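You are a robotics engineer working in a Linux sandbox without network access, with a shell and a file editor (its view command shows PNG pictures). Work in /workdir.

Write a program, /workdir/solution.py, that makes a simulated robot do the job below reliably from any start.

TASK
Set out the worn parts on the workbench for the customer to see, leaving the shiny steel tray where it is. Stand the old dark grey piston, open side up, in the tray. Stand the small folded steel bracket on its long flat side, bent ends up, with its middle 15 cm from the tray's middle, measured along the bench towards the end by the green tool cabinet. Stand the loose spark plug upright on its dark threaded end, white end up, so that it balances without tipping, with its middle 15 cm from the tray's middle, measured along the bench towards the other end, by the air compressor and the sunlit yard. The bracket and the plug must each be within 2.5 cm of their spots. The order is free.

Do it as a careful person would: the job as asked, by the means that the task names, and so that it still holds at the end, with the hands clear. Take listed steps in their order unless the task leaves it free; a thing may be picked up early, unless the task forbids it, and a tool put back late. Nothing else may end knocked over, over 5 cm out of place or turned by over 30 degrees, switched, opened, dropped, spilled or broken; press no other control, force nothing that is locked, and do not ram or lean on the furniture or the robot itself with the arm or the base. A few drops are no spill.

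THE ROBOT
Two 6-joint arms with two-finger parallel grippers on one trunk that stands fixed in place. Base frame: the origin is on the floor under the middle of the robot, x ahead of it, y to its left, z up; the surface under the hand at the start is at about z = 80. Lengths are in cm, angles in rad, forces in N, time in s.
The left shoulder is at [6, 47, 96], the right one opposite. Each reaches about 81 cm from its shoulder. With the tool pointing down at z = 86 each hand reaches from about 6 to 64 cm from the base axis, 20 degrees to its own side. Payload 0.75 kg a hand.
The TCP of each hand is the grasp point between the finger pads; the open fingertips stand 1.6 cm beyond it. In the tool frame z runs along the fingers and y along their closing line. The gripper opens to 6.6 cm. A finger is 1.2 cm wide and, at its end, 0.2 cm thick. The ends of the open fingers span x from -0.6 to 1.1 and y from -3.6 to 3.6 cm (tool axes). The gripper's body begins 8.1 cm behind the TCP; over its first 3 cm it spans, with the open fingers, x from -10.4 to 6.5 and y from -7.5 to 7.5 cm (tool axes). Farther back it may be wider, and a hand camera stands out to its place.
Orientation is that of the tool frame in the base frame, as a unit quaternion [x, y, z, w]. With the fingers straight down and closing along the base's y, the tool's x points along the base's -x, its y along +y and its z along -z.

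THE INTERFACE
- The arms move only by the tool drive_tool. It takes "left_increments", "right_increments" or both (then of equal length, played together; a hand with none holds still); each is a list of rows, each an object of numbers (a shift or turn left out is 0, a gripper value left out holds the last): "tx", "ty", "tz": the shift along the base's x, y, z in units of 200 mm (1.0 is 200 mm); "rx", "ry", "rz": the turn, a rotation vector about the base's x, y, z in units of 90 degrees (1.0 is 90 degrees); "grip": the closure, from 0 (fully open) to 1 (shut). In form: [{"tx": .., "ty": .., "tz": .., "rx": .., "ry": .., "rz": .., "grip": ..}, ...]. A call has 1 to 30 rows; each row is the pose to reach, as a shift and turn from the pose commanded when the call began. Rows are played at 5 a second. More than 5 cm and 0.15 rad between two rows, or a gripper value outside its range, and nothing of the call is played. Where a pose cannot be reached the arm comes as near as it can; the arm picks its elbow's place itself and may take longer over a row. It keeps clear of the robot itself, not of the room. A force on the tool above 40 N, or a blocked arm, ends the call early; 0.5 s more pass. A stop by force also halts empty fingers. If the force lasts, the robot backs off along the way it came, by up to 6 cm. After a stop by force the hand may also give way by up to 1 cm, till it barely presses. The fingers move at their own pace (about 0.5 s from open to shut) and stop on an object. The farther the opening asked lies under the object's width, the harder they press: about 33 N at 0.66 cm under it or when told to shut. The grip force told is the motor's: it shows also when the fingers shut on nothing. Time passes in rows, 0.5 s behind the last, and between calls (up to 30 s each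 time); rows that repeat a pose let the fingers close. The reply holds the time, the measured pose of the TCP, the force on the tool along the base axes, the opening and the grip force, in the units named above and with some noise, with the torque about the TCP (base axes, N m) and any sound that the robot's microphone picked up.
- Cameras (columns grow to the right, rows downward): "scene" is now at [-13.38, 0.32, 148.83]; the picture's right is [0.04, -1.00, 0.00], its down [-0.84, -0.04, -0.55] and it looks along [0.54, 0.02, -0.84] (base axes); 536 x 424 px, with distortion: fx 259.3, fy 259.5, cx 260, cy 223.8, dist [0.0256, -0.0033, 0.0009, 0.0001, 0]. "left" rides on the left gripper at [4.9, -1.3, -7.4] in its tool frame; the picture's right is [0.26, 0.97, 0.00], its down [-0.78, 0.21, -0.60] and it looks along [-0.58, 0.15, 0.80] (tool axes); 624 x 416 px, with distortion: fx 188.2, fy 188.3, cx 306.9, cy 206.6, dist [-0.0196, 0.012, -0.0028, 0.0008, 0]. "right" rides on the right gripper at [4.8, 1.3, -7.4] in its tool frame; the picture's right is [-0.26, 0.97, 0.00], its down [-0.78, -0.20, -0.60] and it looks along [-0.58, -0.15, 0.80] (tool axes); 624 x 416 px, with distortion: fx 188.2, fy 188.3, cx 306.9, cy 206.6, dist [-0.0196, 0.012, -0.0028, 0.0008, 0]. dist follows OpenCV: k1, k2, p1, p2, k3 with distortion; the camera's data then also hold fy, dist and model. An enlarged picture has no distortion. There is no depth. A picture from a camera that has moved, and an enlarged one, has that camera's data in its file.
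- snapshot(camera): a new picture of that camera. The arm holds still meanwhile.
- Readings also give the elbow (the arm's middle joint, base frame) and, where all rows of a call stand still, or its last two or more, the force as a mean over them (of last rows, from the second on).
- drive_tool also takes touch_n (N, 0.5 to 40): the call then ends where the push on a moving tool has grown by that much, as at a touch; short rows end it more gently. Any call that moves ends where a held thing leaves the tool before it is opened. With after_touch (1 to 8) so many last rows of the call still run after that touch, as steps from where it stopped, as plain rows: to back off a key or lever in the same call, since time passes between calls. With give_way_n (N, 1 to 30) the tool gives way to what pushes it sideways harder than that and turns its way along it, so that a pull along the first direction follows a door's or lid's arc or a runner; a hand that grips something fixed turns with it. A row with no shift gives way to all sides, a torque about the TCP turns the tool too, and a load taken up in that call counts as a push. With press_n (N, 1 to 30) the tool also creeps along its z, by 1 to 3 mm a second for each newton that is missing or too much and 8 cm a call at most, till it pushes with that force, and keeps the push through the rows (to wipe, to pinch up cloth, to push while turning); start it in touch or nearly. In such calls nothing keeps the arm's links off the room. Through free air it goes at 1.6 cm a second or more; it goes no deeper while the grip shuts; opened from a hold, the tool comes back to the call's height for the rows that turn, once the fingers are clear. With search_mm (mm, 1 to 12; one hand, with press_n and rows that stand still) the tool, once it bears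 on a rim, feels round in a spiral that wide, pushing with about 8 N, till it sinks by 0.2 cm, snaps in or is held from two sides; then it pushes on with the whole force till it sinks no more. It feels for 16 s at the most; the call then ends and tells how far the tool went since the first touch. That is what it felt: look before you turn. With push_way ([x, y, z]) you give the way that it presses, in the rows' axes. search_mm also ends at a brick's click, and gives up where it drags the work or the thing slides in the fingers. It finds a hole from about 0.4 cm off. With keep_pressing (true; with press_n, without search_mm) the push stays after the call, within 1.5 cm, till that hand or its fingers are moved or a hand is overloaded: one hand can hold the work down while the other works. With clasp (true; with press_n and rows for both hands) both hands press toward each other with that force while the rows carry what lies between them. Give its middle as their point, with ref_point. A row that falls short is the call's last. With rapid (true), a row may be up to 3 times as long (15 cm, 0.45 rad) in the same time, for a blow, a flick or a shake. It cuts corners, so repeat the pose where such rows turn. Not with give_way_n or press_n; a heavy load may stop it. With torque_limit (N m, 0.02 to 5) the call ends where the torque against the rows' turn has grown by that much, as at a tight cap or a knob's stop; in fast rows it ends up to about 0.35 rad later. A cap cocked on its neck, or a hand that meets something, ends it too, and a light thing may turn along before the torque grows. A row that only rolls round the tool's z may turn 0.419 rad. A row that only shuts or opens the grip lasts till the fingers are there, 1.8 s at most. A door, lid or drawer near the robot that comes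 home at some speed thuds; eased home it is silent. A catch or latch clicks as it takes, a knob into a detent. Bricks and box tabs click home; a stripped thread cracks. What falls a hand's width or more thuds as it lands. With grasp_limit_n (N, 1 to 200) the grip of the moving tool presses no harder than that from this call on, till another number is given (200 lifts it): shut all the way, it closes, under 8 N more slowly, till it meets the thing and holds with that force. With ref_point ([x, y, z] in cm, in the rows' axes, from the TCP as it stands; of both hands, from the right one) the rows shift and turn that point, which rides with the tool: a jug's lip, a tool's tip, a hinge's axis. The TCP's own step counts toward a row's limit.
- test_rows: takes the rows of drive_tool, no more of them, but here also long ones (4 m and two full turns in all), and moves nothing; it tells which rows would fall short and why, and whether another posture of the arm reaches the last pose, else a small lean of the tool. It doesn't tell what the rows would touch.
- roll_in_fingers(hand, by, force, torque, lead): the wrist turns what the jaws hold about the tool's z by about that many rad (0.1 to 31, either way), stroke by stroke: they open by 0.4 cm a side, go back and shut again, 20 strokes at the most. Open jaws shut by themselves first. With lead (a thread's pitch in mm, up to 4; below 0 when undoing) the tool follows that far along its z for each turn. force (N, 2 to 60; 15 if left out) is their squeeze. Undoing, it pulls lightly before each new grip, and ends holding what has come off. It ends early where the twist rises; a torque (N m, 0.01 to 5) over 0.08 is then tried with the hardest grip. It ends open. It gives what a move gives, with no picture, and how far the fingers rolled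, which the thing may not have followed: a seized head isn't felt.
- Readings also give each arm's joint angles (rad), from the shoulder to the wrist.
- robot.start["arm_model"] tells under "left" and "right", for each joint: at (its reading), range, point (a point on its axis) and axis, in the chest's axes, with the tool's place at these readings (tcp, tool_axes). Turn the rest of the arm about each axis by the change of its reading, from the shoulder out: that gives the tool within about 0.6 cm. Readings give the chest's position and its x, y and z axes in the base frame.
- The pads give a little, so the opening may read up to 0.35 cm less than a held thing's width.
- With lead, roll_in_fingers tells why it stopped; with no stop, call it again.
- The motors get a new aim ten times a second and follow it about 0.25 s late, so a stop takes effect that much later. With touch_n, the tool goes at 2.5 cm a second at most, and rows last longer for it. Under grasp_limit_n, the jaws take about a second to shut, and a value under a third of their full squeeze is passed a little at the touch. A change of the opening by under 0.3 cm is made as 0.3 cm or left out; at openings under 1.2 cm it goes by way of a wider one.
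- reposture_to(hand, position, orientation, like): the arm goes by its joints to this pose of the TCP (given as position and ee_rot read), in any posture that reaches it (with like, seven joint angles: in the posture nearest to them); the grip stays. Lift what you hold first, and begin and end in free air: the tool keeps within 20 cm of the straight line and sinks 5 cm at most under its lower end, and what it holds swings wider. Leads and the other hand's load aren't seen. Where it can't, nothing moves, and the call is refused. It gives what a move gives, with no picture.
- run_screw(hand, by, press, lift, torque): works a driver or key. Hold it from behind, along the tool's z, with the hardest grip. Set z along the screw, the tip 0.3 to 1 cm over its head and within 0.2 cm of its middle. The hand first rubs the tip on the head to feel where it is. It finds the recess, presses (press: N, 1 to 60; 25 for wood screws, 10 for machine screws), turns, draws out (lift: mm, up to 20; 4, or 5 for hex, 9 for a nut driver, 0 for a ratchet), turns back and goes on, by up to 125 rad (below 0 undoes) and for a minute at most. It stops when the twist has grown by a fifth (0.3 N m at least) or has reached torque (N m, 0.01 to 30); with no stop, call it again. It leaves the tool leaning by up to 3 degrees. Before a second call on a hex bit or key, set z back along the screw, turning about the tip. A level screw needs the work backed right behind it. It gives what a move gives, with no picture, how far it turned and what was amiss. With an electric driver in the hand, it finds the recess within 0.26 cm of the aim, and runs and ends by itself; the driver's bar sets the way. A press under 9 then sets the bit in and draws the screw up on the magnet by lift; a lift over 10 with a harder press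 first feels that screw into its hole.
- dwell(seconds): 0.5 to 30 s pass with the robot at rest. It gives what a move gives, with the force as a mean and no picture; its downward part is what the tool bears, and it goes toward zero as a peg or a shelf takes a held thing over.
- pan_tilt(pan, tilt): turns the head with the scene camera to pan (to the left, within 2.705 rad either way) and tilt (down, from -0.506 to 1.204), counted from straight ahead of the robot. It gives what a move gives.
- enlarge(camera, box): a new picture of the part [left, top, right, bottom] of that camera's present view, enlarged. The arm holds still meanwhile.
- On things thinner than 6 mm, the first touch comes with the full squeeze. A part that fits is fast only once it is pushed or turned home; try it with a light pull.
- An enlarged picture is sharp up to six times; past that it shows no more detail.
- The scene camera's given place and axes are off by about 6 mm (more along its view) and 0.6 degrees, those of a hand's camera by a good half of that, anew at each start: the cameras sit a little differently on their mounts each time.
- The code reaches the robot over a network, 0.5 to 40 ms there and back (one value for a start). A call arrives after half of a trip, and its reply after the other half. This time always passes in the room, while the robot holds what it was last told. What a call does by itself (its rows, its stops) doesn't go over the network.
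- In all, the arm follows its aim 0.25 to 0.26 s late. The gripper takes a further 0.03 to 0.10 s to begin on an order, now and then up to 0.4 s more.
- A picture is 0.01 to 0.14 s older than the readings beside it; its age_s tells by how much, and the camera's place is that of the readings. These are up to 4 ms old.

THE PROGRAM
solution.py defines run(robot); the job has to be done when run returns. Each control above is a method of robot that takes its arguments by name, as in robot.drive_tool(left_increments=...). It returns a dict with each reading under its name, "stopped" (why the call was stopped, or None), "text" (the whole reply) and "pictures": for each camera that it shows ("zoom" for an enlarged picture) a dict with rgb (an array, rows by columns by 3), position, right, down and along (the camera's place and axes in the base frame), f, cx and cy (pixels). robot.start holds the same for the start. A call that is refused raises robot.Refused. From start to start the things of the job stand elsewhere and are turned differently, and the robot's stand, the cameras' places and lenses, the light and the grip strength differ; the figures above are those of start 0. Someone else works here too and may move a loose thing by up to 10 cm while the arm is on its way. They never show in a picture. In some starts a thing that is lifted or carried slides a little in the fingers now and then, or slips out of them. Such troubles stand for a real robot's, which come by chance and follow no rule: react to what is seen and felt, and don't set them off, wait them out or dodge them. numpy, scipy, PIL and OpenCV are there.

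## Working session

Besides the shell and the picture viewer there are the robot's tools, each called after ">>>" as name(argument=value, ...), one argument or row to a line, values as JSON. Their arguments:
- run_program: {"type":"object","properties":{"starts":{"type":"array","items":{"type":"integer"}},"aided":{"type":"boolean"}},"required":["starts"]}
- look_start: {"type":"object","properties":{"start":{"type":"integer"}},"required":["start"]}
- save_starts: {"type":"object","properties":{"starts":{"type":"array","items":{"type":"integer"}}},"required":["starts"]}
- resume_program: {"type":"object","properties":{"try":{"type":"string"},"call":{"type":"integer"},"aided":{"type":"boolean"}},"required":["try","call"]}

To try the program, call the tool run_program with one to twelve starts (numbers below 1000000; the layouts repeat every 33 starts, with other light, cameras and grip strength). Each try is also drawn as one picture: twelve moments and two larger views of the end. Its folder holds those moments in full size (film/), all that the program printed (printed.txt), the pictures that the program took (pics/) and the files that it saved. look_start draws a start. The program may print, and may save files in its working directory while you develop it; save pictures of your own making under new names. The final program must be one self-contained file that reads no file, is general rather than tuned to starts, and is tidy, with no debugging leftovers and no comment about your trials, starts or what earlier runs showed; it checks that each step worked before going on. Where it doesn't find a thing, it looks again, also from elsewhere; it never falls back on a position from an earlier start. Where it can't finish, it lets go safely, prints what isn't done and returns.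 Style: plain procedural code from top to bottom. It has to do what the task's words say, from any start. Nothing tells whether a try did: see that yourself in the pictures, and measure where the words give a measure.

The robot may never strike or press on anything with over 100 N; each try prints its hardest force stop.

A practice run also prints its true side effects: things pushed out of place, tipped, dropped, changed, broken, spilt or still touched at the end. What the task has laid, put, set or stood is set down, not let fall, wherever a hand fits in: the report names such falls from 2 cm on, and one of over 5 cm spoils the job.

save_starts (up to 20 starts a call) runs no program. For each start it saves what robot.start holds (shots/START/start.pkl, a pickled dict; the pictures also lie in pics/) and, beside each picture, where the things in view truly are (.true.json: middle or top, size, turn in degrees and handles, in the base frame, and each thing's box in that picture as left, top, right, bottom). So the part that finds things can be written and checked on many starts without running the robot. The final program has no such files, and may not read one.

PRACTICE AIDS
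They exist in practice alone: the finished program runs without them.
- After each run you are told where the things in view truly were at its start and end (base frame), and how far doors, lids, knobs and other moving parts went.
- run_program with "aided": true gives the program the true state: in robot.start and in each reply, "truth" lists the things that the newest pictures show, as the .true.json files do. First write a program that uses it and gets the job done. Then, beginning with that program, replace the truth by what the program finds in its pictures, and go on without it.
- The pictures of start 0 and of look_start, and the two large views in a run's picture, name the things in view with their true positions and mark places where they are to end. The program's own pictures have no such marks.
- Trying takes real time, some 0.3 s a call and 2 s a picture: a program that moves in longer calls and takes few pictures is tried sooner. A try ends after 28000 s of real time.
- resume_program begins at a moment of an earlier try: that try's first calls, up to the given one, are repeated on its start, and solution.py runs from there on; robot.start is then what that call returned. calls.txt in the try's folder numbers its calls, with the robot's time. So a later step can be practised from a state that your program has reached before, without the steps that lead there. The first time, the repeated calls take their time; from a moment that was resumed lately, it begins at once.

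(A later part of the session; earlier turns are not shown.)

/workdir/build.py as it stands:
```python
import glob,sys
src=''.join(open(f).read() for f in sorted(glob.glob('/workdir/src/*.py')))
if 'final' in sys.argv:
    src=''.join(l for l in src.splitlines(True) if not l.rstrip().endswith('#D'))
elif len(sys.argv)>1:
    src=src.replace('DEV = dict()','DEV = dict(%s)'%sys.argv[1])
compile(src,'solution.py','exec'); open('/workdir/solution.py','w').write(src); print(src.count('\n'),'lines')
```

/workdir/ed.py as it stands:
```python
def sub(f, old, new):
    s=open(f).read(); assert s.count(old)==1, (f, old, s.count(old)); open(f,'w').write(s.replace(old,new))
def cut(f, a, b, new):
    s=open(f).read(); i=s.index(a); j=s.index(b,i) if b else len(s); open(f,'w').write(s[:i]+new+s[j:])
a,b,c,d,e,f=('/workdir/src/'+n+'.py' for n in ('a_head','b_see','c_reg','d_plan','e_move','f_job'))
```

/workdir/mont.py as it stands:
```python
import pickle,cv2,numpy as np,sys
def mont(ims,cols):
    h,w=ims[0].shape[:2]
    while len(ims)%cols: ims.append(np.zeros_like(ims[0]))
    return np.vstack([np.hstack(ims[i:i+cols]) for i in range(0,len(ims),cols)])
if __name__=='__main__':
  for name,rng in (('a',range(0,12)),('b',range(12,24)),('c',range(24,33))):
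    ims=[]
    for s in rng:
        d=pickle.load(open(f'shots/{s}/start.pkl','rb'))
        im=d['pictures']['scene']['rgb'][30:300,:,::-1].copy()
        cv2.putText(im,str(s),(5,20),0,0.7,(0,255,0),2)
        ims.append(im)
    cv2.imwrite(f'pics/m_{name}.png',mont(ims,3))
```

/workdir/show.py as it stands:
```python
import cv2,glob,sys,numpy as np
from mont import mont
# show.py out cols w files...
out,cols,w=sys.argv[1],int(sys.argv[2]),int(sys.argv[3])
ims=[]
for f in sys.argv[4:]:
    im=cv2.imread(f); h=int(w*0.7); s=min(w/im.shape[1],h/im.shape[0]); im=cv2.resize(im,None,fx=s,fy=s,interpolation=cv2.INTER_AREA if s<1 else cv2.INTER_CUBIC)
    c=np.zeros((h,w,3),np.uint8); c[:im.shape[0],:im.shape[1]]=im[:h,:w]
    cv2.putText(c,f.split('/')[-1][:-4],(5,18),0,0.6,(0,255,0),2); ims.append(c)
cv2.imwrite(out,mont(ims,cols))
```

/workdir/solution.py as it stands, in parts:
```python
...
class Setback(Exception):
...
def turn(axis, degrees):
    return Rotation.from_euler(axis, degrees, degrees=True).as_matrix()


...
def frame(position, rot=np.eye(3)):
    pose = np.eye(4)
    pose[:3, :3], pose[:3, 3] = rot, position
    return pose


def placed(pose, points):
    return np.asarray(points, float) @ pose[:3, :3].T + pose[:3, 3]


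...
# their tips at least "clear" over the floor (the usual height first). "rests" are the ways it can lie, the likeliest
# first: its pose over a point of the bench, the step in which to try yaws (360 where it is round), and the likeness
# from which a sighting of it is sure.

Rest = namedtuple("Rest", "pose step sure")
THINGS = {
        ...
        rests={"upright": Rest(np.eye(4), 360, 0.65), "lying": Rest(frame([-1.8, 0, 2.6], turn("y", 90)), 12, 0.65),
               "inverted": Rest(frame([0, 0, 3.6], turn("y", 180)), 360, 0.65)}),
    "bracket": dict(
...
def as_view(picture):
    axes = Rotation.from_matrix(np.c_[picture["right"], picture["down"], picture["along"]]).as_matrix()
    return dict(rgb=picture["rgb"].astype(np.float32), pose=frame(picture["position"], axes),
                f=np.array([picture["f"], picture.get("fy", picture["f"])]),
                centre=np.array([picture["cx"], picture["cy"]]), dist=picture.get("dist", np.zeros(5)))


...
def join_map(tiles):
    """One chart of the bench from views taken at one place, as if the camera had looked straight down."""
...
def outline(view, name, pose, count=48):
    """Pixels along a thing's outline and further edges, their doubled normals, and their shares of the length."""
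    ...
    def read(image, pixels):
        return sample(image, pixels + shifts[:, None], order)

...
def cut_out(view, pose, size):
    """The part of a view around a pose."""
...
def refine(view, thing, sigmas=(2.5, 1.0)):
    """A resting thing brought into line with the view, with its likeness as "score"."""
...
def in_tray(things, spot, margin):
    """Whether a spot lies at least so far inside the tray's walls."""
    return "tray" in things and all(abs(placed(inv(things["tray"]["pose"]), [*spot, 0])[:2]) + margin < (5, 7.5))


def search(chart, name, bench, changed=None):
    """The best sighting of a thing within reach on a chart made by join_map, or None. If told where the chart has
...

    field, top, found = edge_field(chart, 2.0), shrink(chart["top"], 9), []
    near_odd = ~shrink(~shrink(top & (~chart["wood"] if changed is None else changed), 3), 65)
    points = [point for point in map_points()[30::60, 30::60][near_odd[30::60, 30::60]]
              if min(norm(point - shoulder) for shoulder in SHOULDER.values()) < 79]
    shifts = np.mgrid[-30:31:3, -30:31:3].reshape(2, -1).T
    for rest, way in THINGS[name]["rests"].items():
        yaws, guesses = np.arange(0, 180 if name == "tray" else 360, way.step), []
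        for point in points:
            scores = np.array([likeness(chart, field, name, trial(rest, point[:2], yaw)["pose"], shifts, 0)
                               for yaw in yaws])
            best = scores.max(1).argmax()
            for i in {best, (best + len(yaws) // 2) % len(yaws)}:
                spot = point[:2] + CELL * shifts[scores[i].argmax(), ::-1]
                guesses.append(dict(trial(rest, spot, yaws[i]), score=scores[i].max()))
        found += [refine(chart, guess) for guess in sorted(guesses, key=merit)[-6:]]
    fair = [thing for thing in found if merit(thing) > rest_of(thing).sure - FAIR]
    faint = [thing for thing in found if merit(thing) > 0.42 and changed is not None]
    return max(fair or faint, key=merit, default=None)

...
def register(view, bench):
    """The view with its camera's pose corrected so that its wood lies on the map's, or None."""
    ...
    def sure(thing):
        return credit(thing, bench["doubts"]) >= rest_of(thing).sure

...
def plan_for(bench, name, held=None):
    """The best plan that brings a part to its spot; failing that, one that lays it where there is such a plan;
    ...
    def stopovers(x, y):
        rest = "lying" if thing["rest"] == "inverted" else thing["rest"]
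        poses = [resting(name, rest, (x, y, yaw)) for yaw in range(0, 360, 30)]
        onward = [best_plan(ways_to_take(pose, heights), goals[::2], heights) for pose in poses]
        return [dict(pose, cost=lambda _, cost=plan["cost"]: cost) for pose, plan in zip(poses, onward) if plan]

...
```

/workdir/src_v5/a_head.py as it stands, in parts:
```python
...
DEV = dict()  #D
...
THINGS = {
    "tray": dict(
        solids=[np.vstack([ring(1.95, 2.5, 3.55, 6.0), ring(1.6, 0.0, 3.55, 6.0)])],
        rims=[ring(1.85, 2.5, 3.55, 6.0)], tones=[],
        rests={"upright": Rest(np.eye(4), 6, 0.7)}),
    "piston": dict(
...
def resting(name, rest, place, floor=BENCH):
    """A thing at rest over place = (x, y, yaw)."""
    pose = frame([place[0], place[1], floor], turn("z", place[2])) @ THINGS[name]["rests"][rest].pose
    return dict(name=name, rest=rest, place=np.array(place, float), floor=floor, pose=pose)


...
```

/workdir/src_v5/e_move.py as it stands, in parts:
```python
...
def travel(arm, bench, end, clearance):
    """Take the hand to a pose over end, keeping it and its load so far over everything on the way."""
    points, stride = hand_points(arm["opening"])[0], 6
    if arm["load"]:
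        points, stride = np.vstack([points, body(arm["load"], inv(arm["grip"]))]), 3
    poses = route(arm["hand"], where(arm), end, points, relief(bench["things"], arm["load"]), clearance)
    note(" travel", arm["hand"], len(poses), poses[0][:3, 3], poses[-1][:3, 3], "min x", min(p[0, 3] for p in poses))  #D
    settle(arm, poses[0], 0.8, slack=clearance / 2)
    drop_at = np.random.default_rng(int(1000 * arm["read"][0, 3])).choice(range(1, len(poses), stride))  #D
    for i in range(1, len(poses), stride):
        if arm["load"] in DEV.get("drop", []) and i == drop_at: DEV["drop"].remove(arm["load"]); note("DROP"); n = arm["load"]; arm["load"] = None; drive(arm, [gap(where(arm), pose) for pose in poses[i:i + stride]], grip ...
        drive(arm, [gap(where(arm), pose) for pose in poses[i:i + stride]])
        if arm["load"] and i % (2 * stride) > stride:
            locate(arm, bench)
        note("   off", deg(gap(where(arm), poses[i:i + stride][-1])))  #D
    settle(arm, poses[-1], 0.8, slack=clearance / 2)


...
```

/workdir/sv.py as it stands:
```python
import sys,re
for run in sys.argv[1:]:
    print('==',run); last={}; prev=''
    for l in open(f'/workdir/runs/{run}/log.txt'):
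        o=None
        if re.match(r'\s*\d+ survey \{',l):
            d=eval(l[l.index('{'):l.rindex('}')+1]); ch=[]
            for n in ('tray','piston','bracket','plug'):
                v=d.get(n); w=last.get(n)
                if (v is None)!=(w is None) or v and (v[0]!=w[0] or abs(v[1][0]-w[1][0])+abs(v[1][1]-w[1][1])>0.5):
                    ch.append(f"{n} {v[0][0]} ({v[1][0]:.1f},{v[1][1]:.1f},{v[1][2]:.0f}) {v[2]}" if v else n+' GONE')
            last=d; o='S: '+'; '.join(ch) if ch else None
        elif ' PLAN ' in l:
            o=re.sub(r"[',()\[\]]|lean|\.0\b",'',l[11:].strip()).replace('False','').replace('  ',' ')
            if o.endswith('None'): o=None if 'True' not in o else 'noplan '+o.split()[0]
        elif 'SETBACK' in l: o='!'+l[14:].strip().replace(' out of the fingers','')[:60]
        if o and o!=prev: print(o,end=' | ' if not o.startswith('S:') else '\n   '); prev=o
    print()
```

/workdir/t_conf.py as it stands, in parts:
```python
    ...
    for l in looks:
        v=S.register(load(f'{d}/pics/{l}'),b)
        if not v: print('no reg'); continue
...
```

View /workdir/ends037.png

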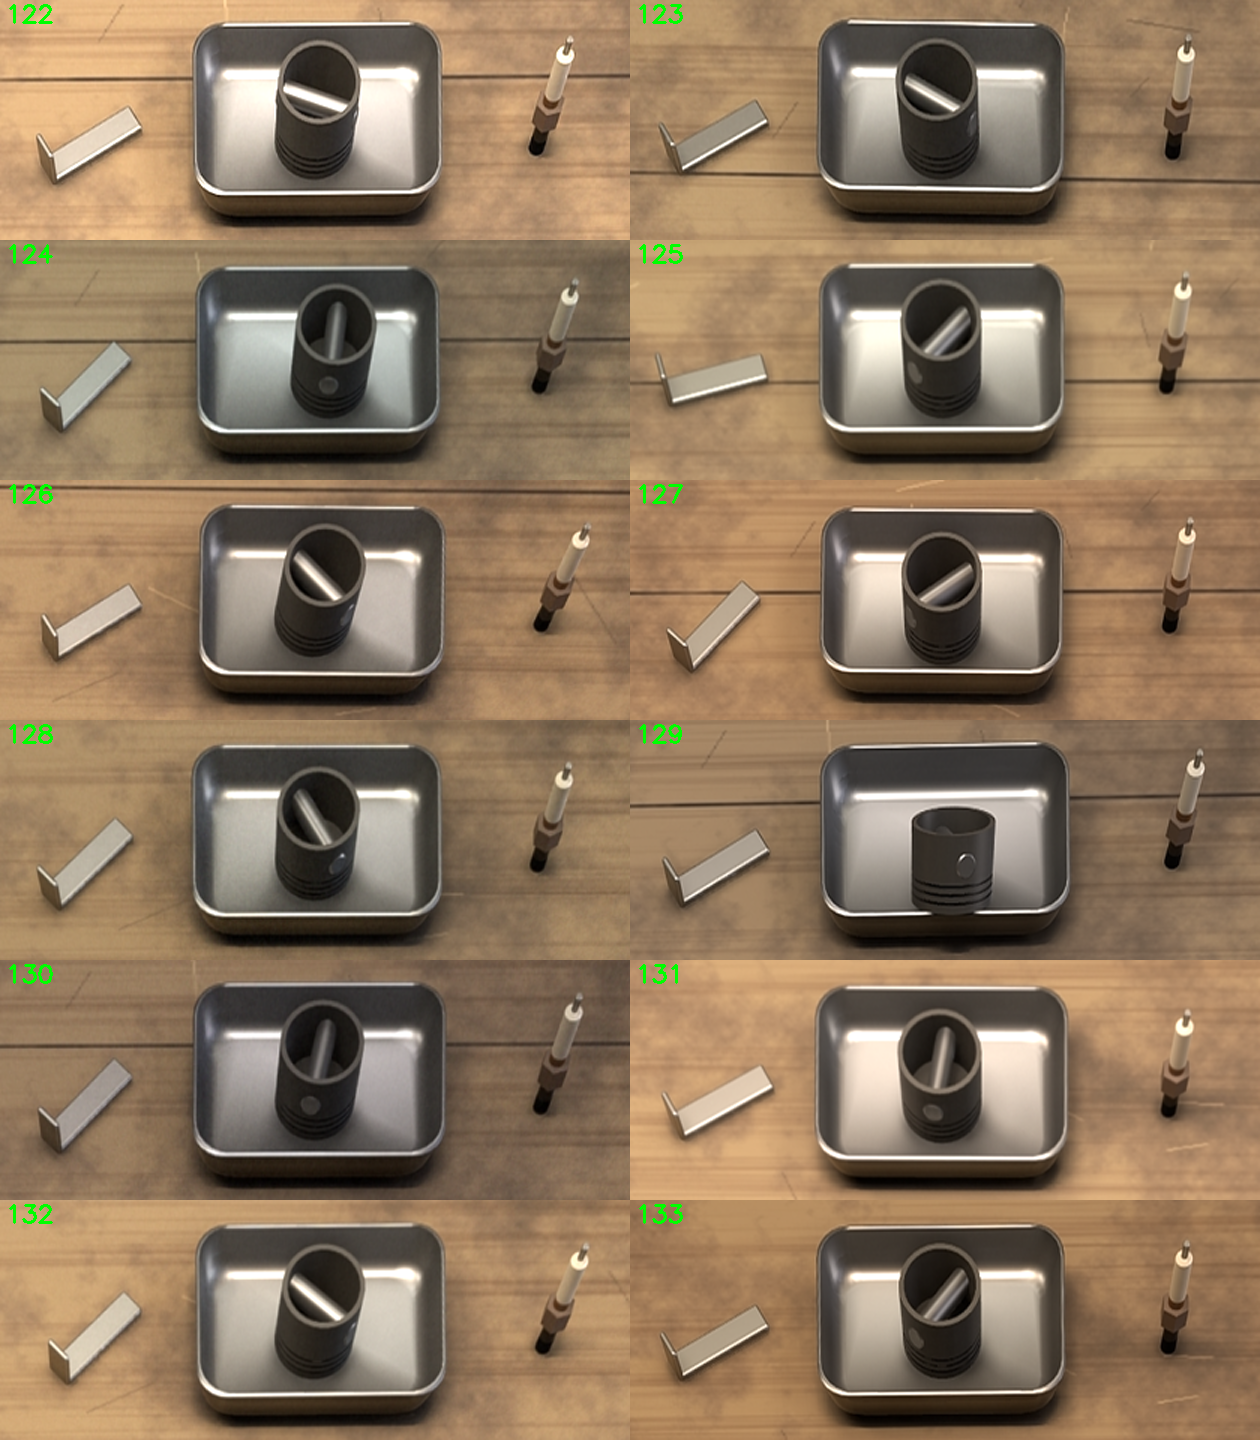

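```bash
cd /workdir; grep -H "Not done" runs/0*/printed.txt | awk -F/ '$2>="012"'; python show.py m.png 3 520 runs/037_start129/pics/083_right.png runs/037_start129/pics/115_right.png runs/037_start129/pics/404_right.png $(ls runs/030_start90/k*survey_piston.png | tail -1) $(ls runs/030_start90/k*seen_piston.png | tail -1) $(ls runs/023_start88/k*survey_piston.png | head -1); ls runs/030_start90/pics | grep -v zoom | grep png | tr '\n' ' '; echo; ls runs/023_start88/pics | grep -v zoom | grep png | tr '\n' ' '
```

```text
runs/012_start60/printed.txt:Not done: piston
runs/013_start66/printed.txt:Not done: bracket
runs/013_start68/printed.txt:Not done: bracket
runs/016_start81/printed.txt:Not done: plug
runs/017_start86/printed.txt:Not done: piston, plug
runs/017_start87/printed.txt:Not done: plug
runs/017_start89/printed.txt:Not done: piston
runs/017_start90/printed.txt:Not done: piston, bracket, plug
runs/017_start91/printed.txt:Not done: plug
runs/018_start101/printed.txt:Not done: plug
runs/021_start90/printed.txt:Not done: piston
runs/024_start89/printed.txt:Not done: piston
runs/030_start90/printed.txt:Not done: piston, bracket
runs/037_start129/printed.txt:Not done: piston
1001_left.png 1013_scene.png 1027_left.png 1031_left.png 1043_scene.png 1058_left.png 1062_left.png 1075_scene.png 1090_left.png 1095_left.png 1108_scene.png 1123_left.png 1127_left.png 1141_scene.png 1156_left.png 1160_left.png 1175_scene.png 1190_left.png 1193_left.png 1206_scene.png 1221_left.png 1225_left.png 1239_scene.png 1254_left.png 1258_left.png 1271_scene.png 1286_left.png 1289_left.png 1304_scene.png 1316_scene.png 1328_scene.png 656_left.png 658_right.png 661_scene.png 680_left.png 684_left.png 701_scene.png 716_left.png 720_left.png 733_scene.png 748_left.png 752_left.png 766_scene.png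 784_right.png 795_right.png 804_right.png 807_right.png 810_right.png 813_right.png 815_right.png 819_right.png 822_right.png 831_right.png 835_right.png 845_scene.png 860_left.png 864_left.png 878_scene.png 893_left.png 897_left.png 914_scene.png 929_left.png 933_left.png 948_scene.png 962_left.png 967_left.png 982_scene.png 997_left.png 
074_left.png 076_right.png 079_scene.png 101_right.png 104_right.png 125_right.png 129_right.png 130_right.png 134_right.png 153_scene.png 174_left.png 179_left.png 189_left.png 193_left.png 194_left.png 197_left.png 214_scene.png 229_right.png 233_right.png 244_right.png 248_right.png 251_right.png 254_right.png 257_right.png 259_right.png 264_right.png 267_right.png 275_right.png 278_right.png 288_scene.png 
```

View /workdir/m.png

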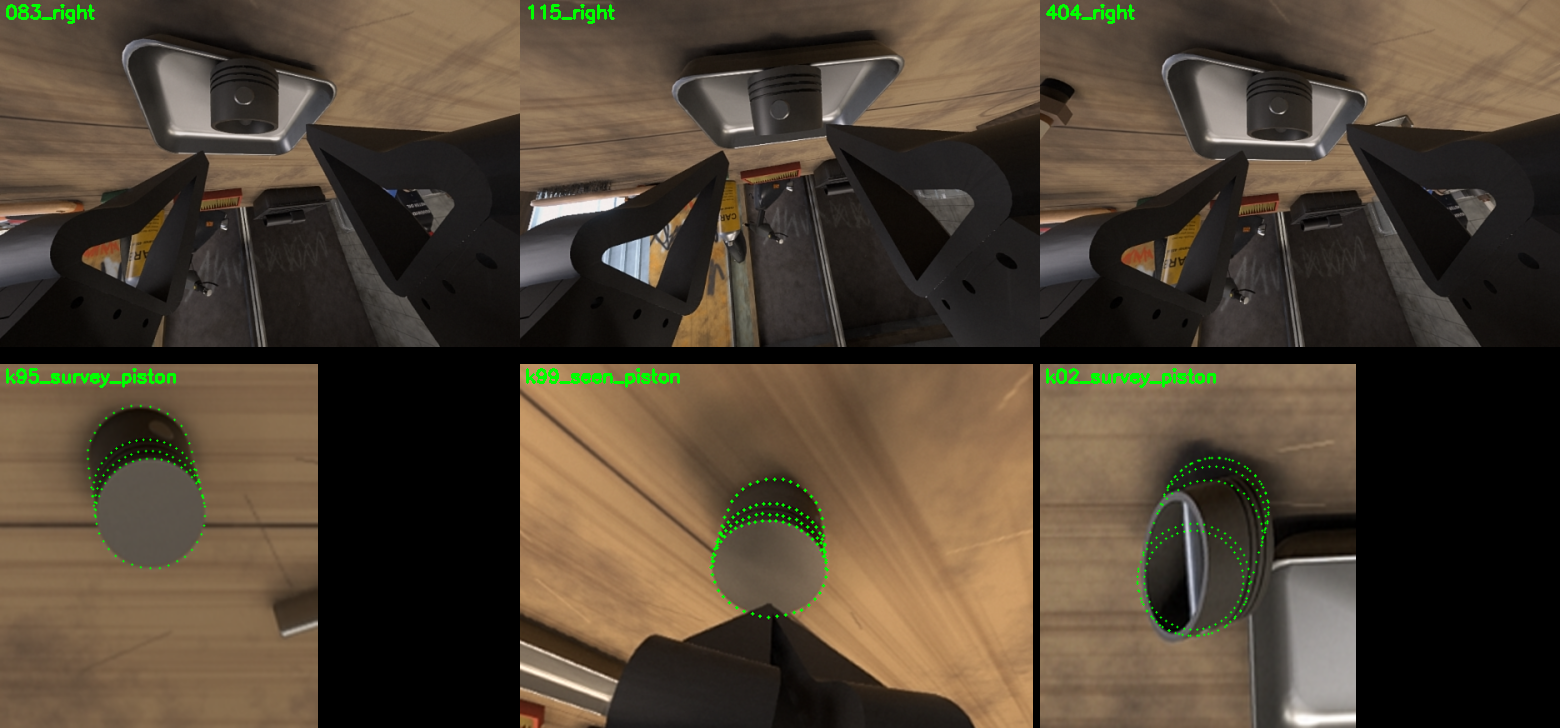

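```bash
cd /workdir; python sv.py 030_start90 021_start90 022_start90 024_start89 017_start89 017_start86 012_start60 2>&1 | cut -c1-330 | tail -95
```

```text
== 030_start90
S: tray u (62.9,5.3,-0) 0.84; piston i (36.1,2.4,0) 0.57; bracket u (66.6,0.9,270) 0.51; plug l (36.4,-8.2,-1) 0.7
   noplan piston | S: piston i (36.9,4.8,0) 0.56
   noplan piston | S: piston i (38.0,7.2,0) 0.57
   noplan piston | S: piston i (37.6,9.4,0) 0.58
   noplan bracket | plug right up 63 -9.7 75 20 70 3.12 | S: plug u (62.8,-9.8,255) 0.58
   noplan bracket | noplan piston | S: piston i (37.5,11.3,0) 0.58
   noplan bracket | noplan piston | S: piston i (37.5,13.6,0) 0.58
   noplan bracket | noplan piston | S: piston i (37.5,15.5,0) 0.58
   noplan bracket | noplan piston | S: piston i (37.7,13.6,0) 0.59
   noplan bracket | noplan piston | S: piston i (37.5,15.7,0) 0.59
   noplan bracket | noplan piston | S: piston i (37.7,13.6,0) 0.59
   noplan bracket | noplan piston | S: piston i (38.0,11.6,0) 0.58
   noplan bracket | noplan piston | S: piston i (37.7,14.1,0) 0.59
   noplan bracket | noplan piston | S: piston i (38.0,12.1,0) 0.58
   noplan bracket | noplan piston | S: piston i (38.1,10.0,0) 0.58
   noplan bracket | noplan piston | S: piston i (38.1,12.4,0) 0.58
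   noplan bracket | noplan piston | S: piston i (37.7,14.3,0) 0.59
   noplan bracket | noplan piston | S: piston i (37.7,16.7,0) 0.6
   noplan bracket | noplan piston | S: piston i (37.6,19.0,0) 0.59
   
== 021_start90
S: tray u (62.9,5.3,-0) 0.84; bracket u (34.3,20.9,90) 0.8; plug l (36.4,-8.3,0) 0.7
   bracket left up 62.9 20.3 135 20 20 1.17 | S: bracket u (63.0,20.3,136) 0.68
   plug right up 62.9 -9.7 75 20 70 3.12 | !the plug slipped | S: plug l (37.9,-9.7,365) 0.7
   plug right up 62.9 -9.7 75 20 70 3.62 | !the plug slipped | S: plug l (39.5,-10.6,6) 0.69
   plug right up 62.9 -9.7 75 20 70 4.23 | S: plug u (62.9,-9.8,75) 0.57
   
== 022_start90
S: tray u (62.9,5.3,-0) 0.84; piston i (36.1,2.4,0) 0.57; bracket u (34.3,20.9,90) 0.8; plug l (36.4,-8.3,0) 0.7
   piston left lying 38 12 210 50 40 5.52 | S: piston l (37.9,11.8,209) 0.71
   piston left up 62.9 5.3 345 40 50 3.21 | S: piston u (62.7,5.1,345) 0.74
   bracket left up 62.9 20.3 135 20 20 1.18 | S: bracket u (63.0,20.1,135) 0.67
   plug right up 62.9 -9.7 75 20 70 3.13 | S: plug u (63.0,-9.8,255) 0.58
   
== 024_start89
S: tray u (56.2,-7.2,-0) 0.79; bracket u (50.6,9.5,97) 0.78; plug l (36.1,-18.1,-1) 0.69
   bracket left up 56.3 7.8 120 25 25 0.84 | S: bracket u (56.5,7.7,123) 0.74
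   plug right up 56.1 -22.2 75 30 60 1.74 | plug right up 56.1 -22.2 75 62 45 0.4 | !(held) the plug does not stand plumb | S: plug u (56.0,-22.0,75) 0.58
   
== 017_start89
S: tray u (56.2,-7.2,-0) 0.89; piston u (30.5,8.6,0) 0.7; bracket u (43.3,6.3,90) 0.8; plug l (36.1,-18.1,-1) 0.69
   piston right up 56.2 -7.2 345 30 30 1.67 | !the piston slipped | S: piston u (39.1,1.7,0) 0.76; bracket u (50.6,9.5,97) 0.78
   piston right up 56.2 -7.2 330 30 30 1.62 | !the piston slipped | S: piston GONE
   bracket left up 56.3 7.8 120 25 25 0.84 | !the bracket slipped | S: bracket u (53.8,8.5,111) 0.75
   bracket left up 56.3 7.8 120 25 25 1.2 | !the bracket slipped | S: bracket u (54.2,8.1,111) 0.75
   bracket left up 56.3 7.8 105 30 30 1.5 | !the bracket slipped | S: bracket u (54.6,7.6,116) 0.76
   plug right up 56.1 -22.2 75 30 60 1.74 | !the plug slipped | S: plug l (35.2,-12.7,-3) 0.68
   plug right up 56.1 -22.2 90 25 65 2.37 | !the plug slipped | S: plug l (43.6,-10.2,25) 0.67
   plug right lying 35 -18 330 10 10 1.83 | !the plug slipped | S: plug l (44.1,-11.3,32) 0.66
   bracket left up 56.3 7.8 120 25 25 1.24 | !the bracket slipped | bracket left up 56.3 7.8 120 25 25 1.55 | !the bracket slipped | S: bracket u (55.1,7.3,116) 0.76
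   bracket left up 56.3 7.8 120 25 25 1.87 | !the bracket slipped | S: bracket u (56.7,8.2,112) 0.75
   plug right lying 35 -18 120 10 10 2.09 | !the plug slipped | S: plug l (39.2,-15.3,76) 0.63
   plug right up 56 -22.2 90 20 70 2.47 | !the plug slipped | S: plug l (35.5,-15.2,100) 0.61
   plug right up 56.1 -22.2 75 30 60 1.67 | S: plug u (55.9,-22.2,75) 0.57
   bracket left up 56.3 7.8 105 45 45 1.76 | S: bracket u (56.6,7.5,107) 0.75
   
== 017_start86
S: tray u (52.1,-9.6,-0) 0.89; piston u (27.1,-12.0,0) 0.74; bracket u (31.4,17.4,90) 0.8; plug l (37.1,-18.2,-1) 0.68
   piston right up 52.1 -9.6 30 20 20 1.14 | !the piston slipped | S: piston l (27.1,-13.0,169) 0.74
   piston right up 52.1 -9.6 345 40 50 1.91 | !the piston slipped | S: piston GONE
   bracket left up 52 5.5 135 15 15 1.19 | !the bracket slipped | S: bracket u (46.2,8.5,121) 0.76
   bracket left up 52 5.5 135 15 15 0.75 | !the bracket slipped | bracket left up 52 5.5 135 15 15 1.05 | !the bracket slipped | S: bracket u (45.8,8.2,111) 0.76
   plug right up 52.2 -24.6 90 25 65 2.05 | !the plug slipped | S: plug l (56.1,-24.6,320) 0.73
   plug right lying 35 -21 330 20 20 2.13 | !the plug slipped | S: plug l (48.2,-26.3,321) 0.71
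   plug right up 52.2 -24.6 75 30 60 2.09 | !the plug slipped | S: plug l (48.7,-26.4,321) 0.72
   bracket left up 52 5.4 135 15 15 1.35 | !the bracket slipped | bracket left up 52 5.4 105 25 25 1.19 | !the bracket slipped | S: bracket u (50.9,5.1,122) 0.75
   bracket left up 52 5.4 120 20 20 1.63 | !the bracket slipped | plug right up 52.2 -24.5 75 30 60 2.46 | !the plug slipped | S: plug l (50.7,-19.0,2) 0.71
   noplan plug | bracket left up 52 5.5 105 25 25 1.99 | S: bracket u (52.0,5.7,107) 0.75
   noplan plug | 
== 012_start60
S: tray u (50.7,-14.9,180) 0.88; piston u (26.3,-12.0,0) 0.81; bracket u (33.7,14.2,90) 0.81; plug l (35.4,-17.5,-0) 0.69
   piston right up 50.7 -14.9 15 20 20 0.83 | !the piston slipped | S: piston l (49.8,-9.9,350) 0.74
   noplan piston | bracket left up 50.7 0.3 120 20 20 1.38 | !the bracket slipped | S: bracket u (33.0,14.4,91) 0.8
   noplan piston | bracket left up 50.6 0.3 120 20 20 1.72 | S: bracket u (50.6,0.1,120) 0.75
   noplan piston | plug right up 50.8 -29.7 75 30 60 1.95 | !the plug slipped | S: plug l (35.0,-16.8,-4) 0.69
   noplan piston | plug right up 50.8 -29.8 75 30 60 2.18 | S: plug u (50.7,-29.7,75) 0.58
   noplan piston | 
```

```bash
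cd /workdir; cp -r src src_v6; python - <<'E'
exec(open('ed.py').read())
sub(a,'''# first: its pose over a point of the bench, the step in which to try yaws (360 where it is round), and the likeness
# from which a sighting of it is sure.

Rest = namedtuple("Rest", "pose step sure")''','''# first: its pose over a point of the bench, the step in which to try yaws (360 where it is round), the likeness
# from which a sighting of it is sure, and whether it needs the tray's wall to lean on.

Rest = namedtuple("Rest", "pose step sure propped", defaults=[False])''')
sub(a,'''               "inverted": Rest(frame([0, 0, 3.6], turn("y", 180)), 360, 0.65)}),''','''               "inverted": Rest(frame([0, 0, 3.6], turn("y", 180)), 360, 0.65),
               **{f"tilted {tilt}": Rest(frame([0, 0, 0], turn("y", tilt)) @ frame([-2.6, 0, -end]), 15, 0.65, True)
                  for tilt, end in ((30, 0), (45, 0), (135, 3.6), (150, 3.6))}}),''')
sub(b,'''        for point in points:
            scores''','''        for point in points:
            if way.propped and not in_tray(bench["things"], point[:2], -8):
                continue
            scores''')
sub(f,'''        rest = "lying" if thing["rest"] == "inverted" else thing["rest"]''','''        rest = "upright" if thing["pose"][2, 2] > 0.5 else "lying"''')
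E
python build.py final; cat > t_prop.py <<'E'
import sys,glob,json,cv2,numpy as np,time
import solution as S
from mont import mont
def load(f):
    j=json.load(open(f+'.json')); j['rgb']=cv2.imread(f+'.png')[...,::-1]; return S.as_view(j)
def chart(d,scene):
    zs=sorted(int(f.split('/')[-1].split('_')[0]) for f in glob.glob(d+'/pics/*_zoom.png'))
    return S.join_map([load(f'{d}/pics/{z:03d}_zoom') for z in [z for z in zs if z>scene][:9]])
def draw(view,t):
    v=S.cut_out(view,t['pose'],7); k=400/max(v['rgb'].shape[:2]); im=cv2.resize(v['rgb'][...,::-1].astype(np.uint8),None,fx=k,fy=k,interpolation=cv2.INTER_CUBIC)
    p,_,s=S.outline(v,t['name'],t['pose'])
    for q in p[s>0]: cv2.circle(im,tuple(((q+.5)*k-.5).round().astype(int).tolist()),1,(0,255,0),-1)
    c=np.zeros((400,400,3),np.uint8); c[:im.shape[0],:im.shape[1]]=im[:400,:400]; cv2.putText(c,'%s %.2f'%(t['rest'],t['score']),(5,20),0,0.7,(0,255,255),2); return c
if __name__=='__main__':
  ims=[]
  last=lambda d:max(int(f.split('/')[-1].split('_')[0]) for f in glob.glob(d+'/pics/*_scene.png'))
  for d,scene,looks in (('runs/037_start129',65,['083_right','115_right']),('runs/023_start88',79,['101_right']),('runs/024_start89',None,[]),('runs/017_start86',None,[]),('runs/021_start90',None,[])):
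    b=chart(d,scene or last(d)); b.update(things={},doubts=[])
    b['things']['tray']=S.search(b,'tray',b); t0=time.time()
    t=S.search(b,'piston',b); print(d,b['things']['tray']['place'].round(1),t and (t['rest'],t['place'].round(1),S.placed(t['pose'],[0,0,1.8]).round(1),round(t['score'],2)),round(time.time()-t0))
    if not t: 
        ims.append(draw(b,b['things']['tray'])); continue
    ims.append(draw(b,t))
    for l in looks:
        v=S.register(load(f'{d}/pics/{l}'),b)
        s=S.refine(v,t,(4,2,1)); print('  ',l,(s['place']-t['place']).round(2),round(s['score'],2)); ims.append(draw(v,s))
    b['things']['piston']=t; b['tried']=[]
    p=S.plan_for(b,'piston'); print('  plan',p and (p['hand'],p.get('goal',{}).get('rest'),p['cost']))
  cv2.imwrite('m.png',mont(ims,4))
E
python t_prop.py
```

```text
1072 lines
runs/037_start129 [57.1 -3.4  1. ] ('tilted 30', array([55.7, -3.8,  0.8]), array([54.4, -3.8, 83.3]), np.float64(0.73)) 22
   083_right [-0.01 -0.07  1.  ] 0.76
   115_right [-0.07 -0.15 -2.56] 0.64
  plan ('right', 'upright', np.float64(5.3008013315819635))
runs/023_start88 [54.2 -9.3  2.7] ('tilted 135', array([ 47.9, -19.2, 335. ]), array([ 48.4, -19.4,  83.1]), np.float64(0.71)) 27
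   101_right [-0.43  0.66 27.12] 0.5
  plan ('right', None, np.float64(-4.414016793037004))
runs/024_start89 [56.2 -7.2 -0.4] None 27
runs/017_start86 [52.1 -9.5 -0. ] None 30
runs/021_start90 [ 62.9   5.3 180. ] None 28
```

View /workdir/m.png

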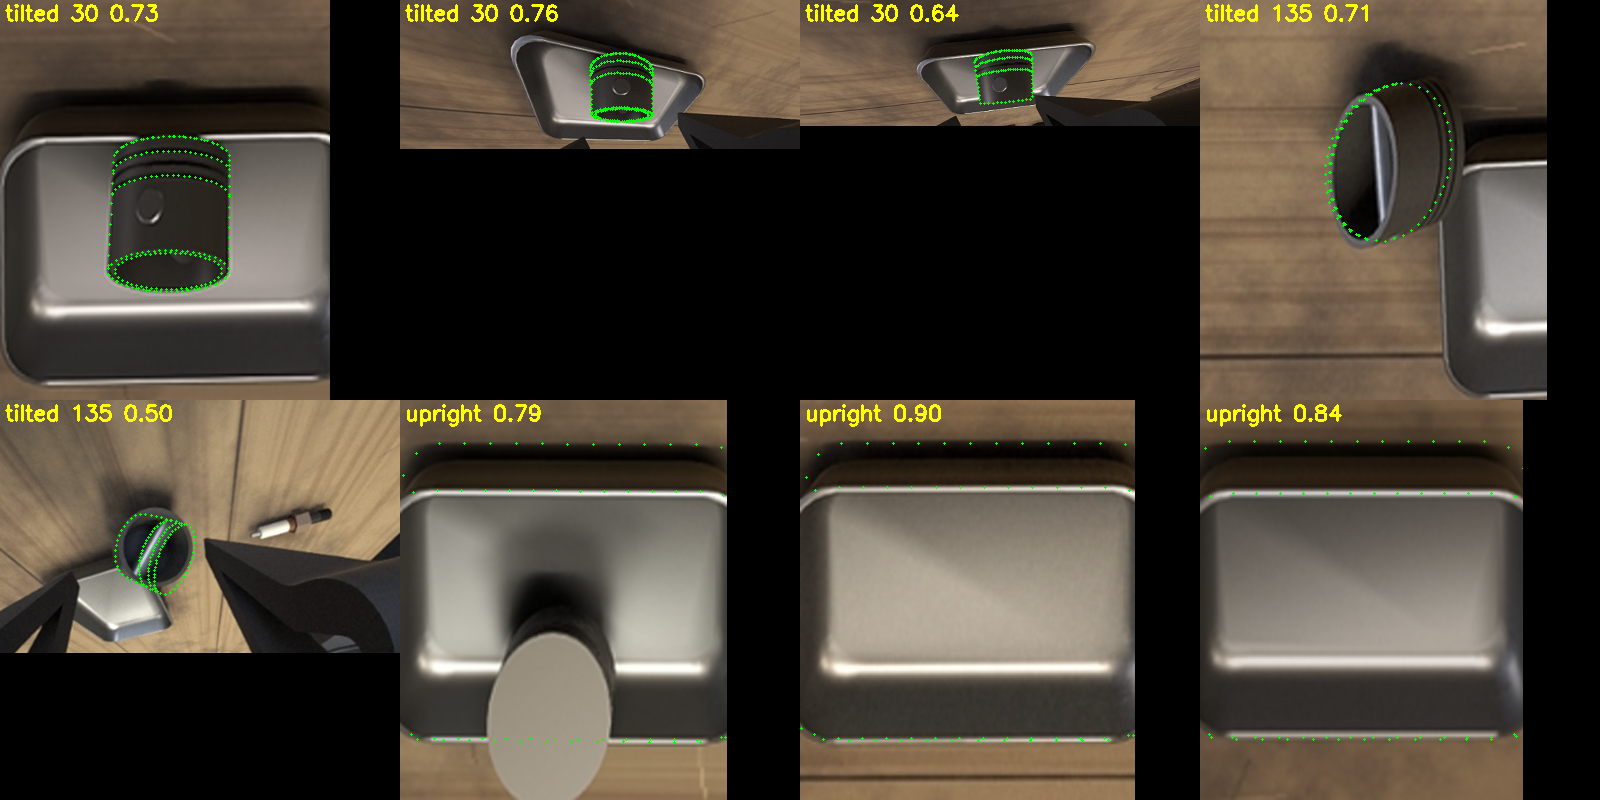

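```bash
cd /workdir; python build.py; cat > t_prop2.py <<'E'
from t_prop import *
S.note=lambda *a: print('   ',*[str(x[:7]).replace('np.float64','') if isinstance(x,list) else x for x in a])
last=lambda d:max(int(f.split('/')[-1].split('_')[0]) for f in glob.glob(d+'/pics/*_scene.png'))
ims=[]
for d,scene,spot in (('runs/023_start88',79,(48,-19)),('runs/024_start89',None,(59,-7))):
    b=chart(d,scene or last(d)); b.update(things={},doubts=[])
    b['things']['tray']=S.search(b,'tray',b)
    for rest in S.THINGS['piston']['rests']:
        if not rest.startswith('tilt'): continue
        fl=S.TRAY_FLOOR if S.in_tray(b['things'],spot,0) else S.BENCH
        r=[S.refine(b,S.resting('piston',rest,(*(np.array(spot)+1.3*(1 if int(rest[7:])<90 else -1)*S.turn('z',y)[:2,0]),y),fl),(4,2,1)) for y in range(0,360,30)]
        t=max(r,key=lambda t:t['score']); print(d,rest,t['place'].round(1),round(t['score'],2)); ims.append(draw(b,t))
cv2.imwrite('m.png',mont(ims,4))
E
python t_prop2.py
```

```text
1114 lines
    search tray [('u', [54.2, -9.3, 2.7], (0.84)), ('u', [54.2, -9.3, 2.7], (0.84)), ('u', [54.2, -9.3, 2.7], (0.83)), ('u', [56.4, -9.2, 2.5], (0.37)), ('u', [52.6, -23.7, 0.8], (0.3)), ('u', [48.9, -10.8, 97.3], (0.27))]
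runs/023_start88 tilted 30 [ 47.2 -19.1 181.9] 0.58
runs/023_start88 tilted 45 [ 48.1 -19.6 240.4] 0.66
runs/023_start88 tilted 135 [ 47.9 -19.2 -25. ] 0.71
runs/023_start88 tilted 150 [ 46.9 -18.8 -25.6] 0.63
    search tray [('u', [56.2, -7.2, -0.4], (0.79)), ('u', [56.2, -7.2, -0.4], (0.79)), ('u', [56.2, -5.8, 0.0], (0.43)), ('u', [56.2, -5.8, 0.0], (0.43)), ('u', [58.6, -4.8, 90.0], (0.42)), ('u', [52.9, 8.4, 1.2], (0.33))]
runs/024_start89 tilted 30 [60.4 -2.7  3.2] 0.36
runs/024_start89 tilted 45 [ 60.4  -2.8 357.8] 0.42
runs/024_start89 tilted 135 [ 60.4  -2.8 177.8] 0.44
runs/024_start89 tilted 150 [ 55.4  -7.7 360.1] 0.42
```

View /workdir/m.png

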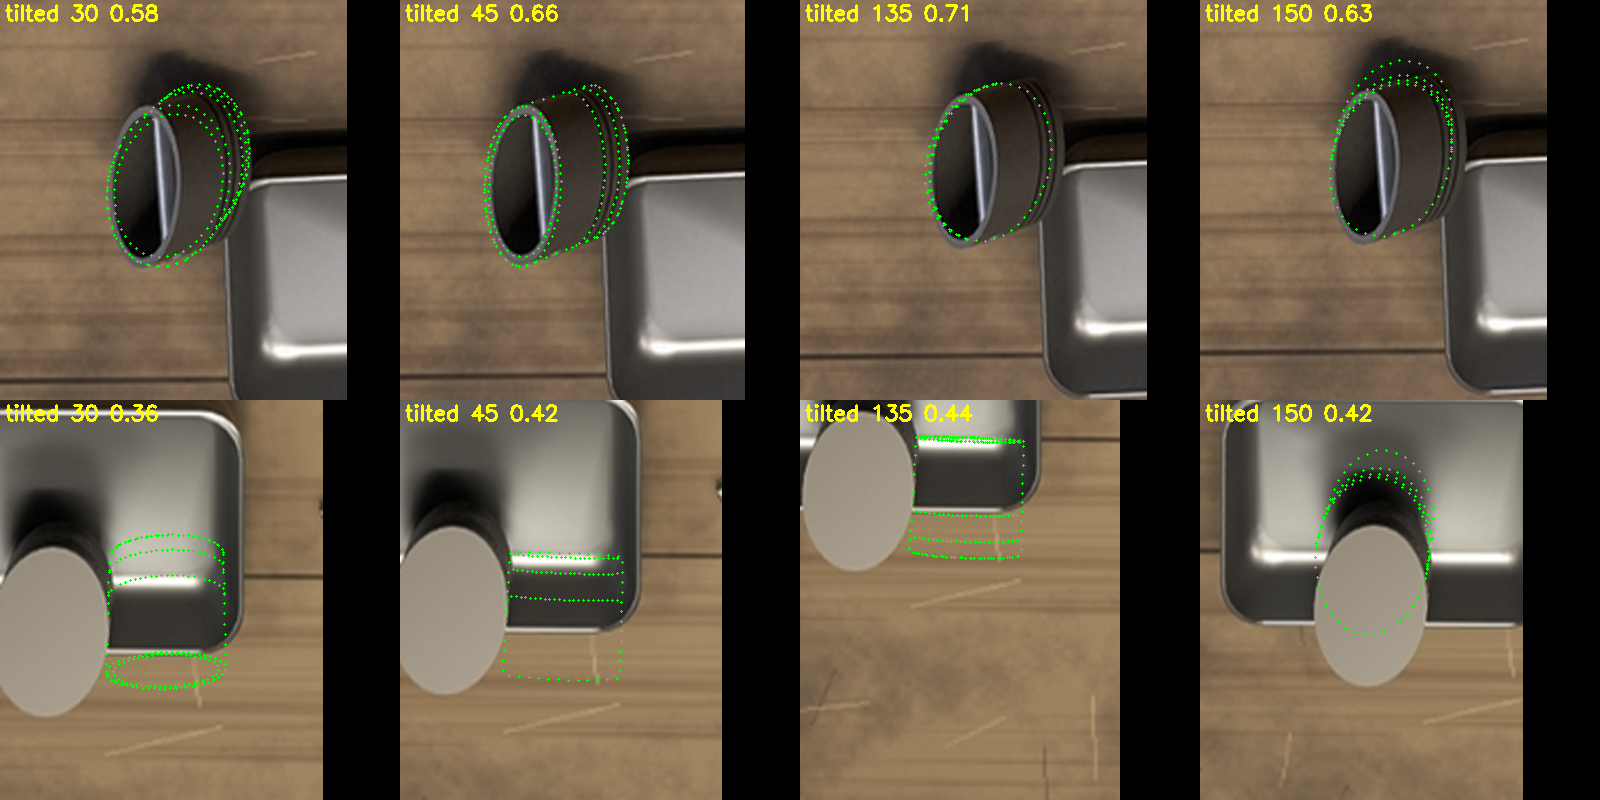

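```bash
cd /workdir; python - <<'E'
exec(open('ed.py').read())
sub(a,'''               **{f"tilted {tilt}": Rest(frame([0, 0, 0], turn("y", tilt)) @ frame([-2.6, 0, -end]), 15, 0.65, True)
                  for tilt, end in ((30, 0), (45, 0), (135, 3.6), (150, 3.6))}}),''','''               "tilted": Rest(frame([-2.25, 0, 1.3], turn("y", 30)), 15, 0.65, propped=True),
               "tipping": Rest(frame([-1.84, 0, 1.84], turn("y", 45)), 15, 0.65, propped=True)}),''')
E
python build.py resume=1; head -3 runs/023_start88/calls.txt; ls runs/023_start88 | head -5
```

```text
1114 lines
1 1.8 s drive_tool
2 3.6 s drive_tool
3 5.3 s drive_tool
calls.txt
film
film.png
k01_survey_tray.png
k02_survey_piston.png
```

>>> resume_program(
  try="037_start129",
  call=54,
)

```text
start 129: the program ran to its end; ended at 368 s after 251 calls; force stops 0; side effects: none; picture: runs/038_start129/film.png
truly, at the start (base frame, cm): old piston middle [39.0, -4.7, 81.8], turned 9.0 degrees; bolt dish top [56.6, -3.8, 80.4], turned -90.0 degrees; steel bracket middle [41.7, 5.4, 81.0], turned -90.0 degrees; workbench top [73.0, 17.5, 80.0], turned -90.0 degrees; old spark plug middle [36.4, -13.0, 80.8], turned -90.0 degrees; parts tray middle [56.6, -3.8, 81.2], turned -90.0 degrees; right bench drawer middle [38.9, -7.5, 67.0], slid to 0.0 (shut 0.0, open 34.0)
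truly, at the end (base frame, cm): old piston middle [57.0, -4.1, 82.2], turned 15.0 degrees; bolt dish top [56.6, -3.8, 80.4], turned -90.0 degrees; steel bracket middle [56.5, 11.1, 81.0], turned -59.0 degrees; workbench top [73.0, 17.5, 80.0], turned -90.0 degrees; old spark plug middle [56.5, -18.9, 83.3], turned 47.0 degrees; left bench drawer middle [38.9, 45.5, 67.0], slid to 0.0 (shut 0.0, open 34.0)
truly, parts that move: right bench drawer slides from 0 (shut) to 340 (open) mm: 0 at the start, 0 to 0 on the way, 0 at the end; left bench drawer slides from 0 (shut) to 340 (open) mm: 0 at the start, 0 to 0 on the way, 0 at the end
the bracket is not as expected
All three parts stand on their spots.
```

```bash
cd /workdir; python sv.py 038_start129; ls runs/017_start88/pics | grep -v zoom | grep png | head -14 | tr '\n' ' '; awk '{k=$4; if(k!=p){if(p)printf "%s-%s:%s ", a,b,substr(p,1,3); a=$1; p=k} b=$1} $1>130{exit}' runs/017_start88/calls.txt; head -1 runs/023_start88/calls.txt;  ls runs/023_start88/film
```

```text
== 038_start129
S: tray u (57.1,-3.5,1) 0.87; piston t (55.7,-3.8,1) 0.73; bracket u (42.2,5.6,91) 0.77; plug l (37.1,-12.8,1) 0.68
   piston True right up 57.1 -3.4 0 35 65 5.3 | S: piston u (57.7,-3.7,180) 0.72
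   bracket left up 56.8 11.5 120 20 20 0.7 | !the bracket is not as expected | S: bracket u (38.4,-2.9,90) 0.77
   bracket left up 56.8 11.5 120 20 20 1.02 | S: bracket u (57.0,11.6,122) 0.72
   plug right up 57.4 -18.5 75 25 65 2.34 | S: plug u (57.4,-18.6,255) 0.57
   
000_left.png 000_right.png 000_scene.png 010_scene.png 030_right.png 034_right.png 058_right.png 073_scene.png 087_left.png 090_left.png 093_left.png 096_left.png 106_right.png 108_right.png 1-6:dri 7-7:pan 8-8:sna 9-17:enl 18-20:dri 21-21:enl 22-25:dri 26-26:sna 27-28:dri 29-29:sna 30-49:dri 50-50:sna 51-60:dri 61-61:pan 62-62:sna 63-71:enl 72-74:dri 75-75:sna 76-76:dri 77-77:sna 78-78:dri 79-79:sna 80-80:dri 81-81:sna 82-88:dri 89-89:sna 90-90:dri 91-91:sna 92-92:dri 93-93:sna 94-94:dri 95-95:sna 96-102:dri 103-103:enl 104-108:dri 109-109:sna 110-112:dri 113-113:sna 1 1.8 s drive_tool
00_0s.png
01_43s.png
02_60s.png
03_77s.png
04_94s.png
05_134s.png
06_151s.png
07_179s.png
08_205s.png
09_240s.png
10_284s.png
11_311s.png
```

>>> resume_program(
  try="017_start88",
  call=60,
)

```text
start 88: the program ran to its end; ended at 339 s after 223 calls; force stops 0; side effects: none; picture: runs/039_start88/film.png
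truly, at the start (base frame, cm): old piston middle [42.6, 1.0, 81.8], turned 123.0 degrees; bolt dish top [54.5, -7.4, 80.4], turned -90.0 degrees; steel bracket middle [35.1, 15.2, 81.0], turned -90.0 degrees; workbench top [73.0, 17.5, 80.0], turned -90.0 degrees; old spark plug middle [36.4, -13.0, 80.8], turned -90.0 degrees; parts tray middle [54.5, -7.4, 81.2], turned -90.0 degrees; right bench drawer middle [38.9, -7.5, 67.0], slid to 0.0 (shut 0.0, open 34.0)
truly, at the end (base frame, cm): old piston middle [54.5, -7.3, 82.2], turned 165.0 degrees; bolt dish top [54.8, -7.5, 80.4], turned -88.0 degrees; steel bracket middle [55.0, 7.6, 81.0], turned -60.0 degrees; workbench top [73.0, 17.5, 80.0], turned -90.0 degrees; old spark plug middle [54.6, -22.5, 83.3], turned 58.0 degrees; left bench drawer middle [38.9, 45.5, 67.0], slid to 0.0 (shut 0.0, open 34.0)
truly, parts that move: right bench drawer slides from 0 (shut) to 340 (open) mm: 0 at the start, 0 to 0 on the way, 0 at the end; left bench drawer slides from 0 (shut) to 340 (open) mm: 0 at the start, 0 to 0 on the way, 0 at the end
All three parts stand on their spots.
```

```bash
cd /workdir; python sv.py 039_start88; python - <<'E'
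exec(open('ed.py').read())
sub(e,'''choice(range(1, len(poses), stride))  #D''','''choice([i for i in range(1, len(poses), stride) if not DEV.get("late") or 1.5 < norm((poses[min(i + stride, len(poses)) - 1][:3, 3] - end[:3, 3])[:2]) < 8] or [1])  #D''')
E
python build.py 'drop=["piston"]*2,late=1'
```

```text
== 039_start88
S: tray u (54.2,-9.3,3) 0.84; piston t (48.1,-19.6,240) 0.66; bracket u (34.9,13.2,90) 0.81; plug l (36.1,-14.8,-0) 0.7
   piston right up 54.2 -9.3 0 10 35 1.37 | S: piston u (54.0,-9.1,180) 0.77
   bracket left up 54 5.7 120 20 20 1.16 | S: bracket u (54.5,5.7,121) 0.74
   plug right up 54.3 -24.3 90 25 65 2.12 | S: plug u (54.2,-24.2,270) 0.56
   
1114 lines
```

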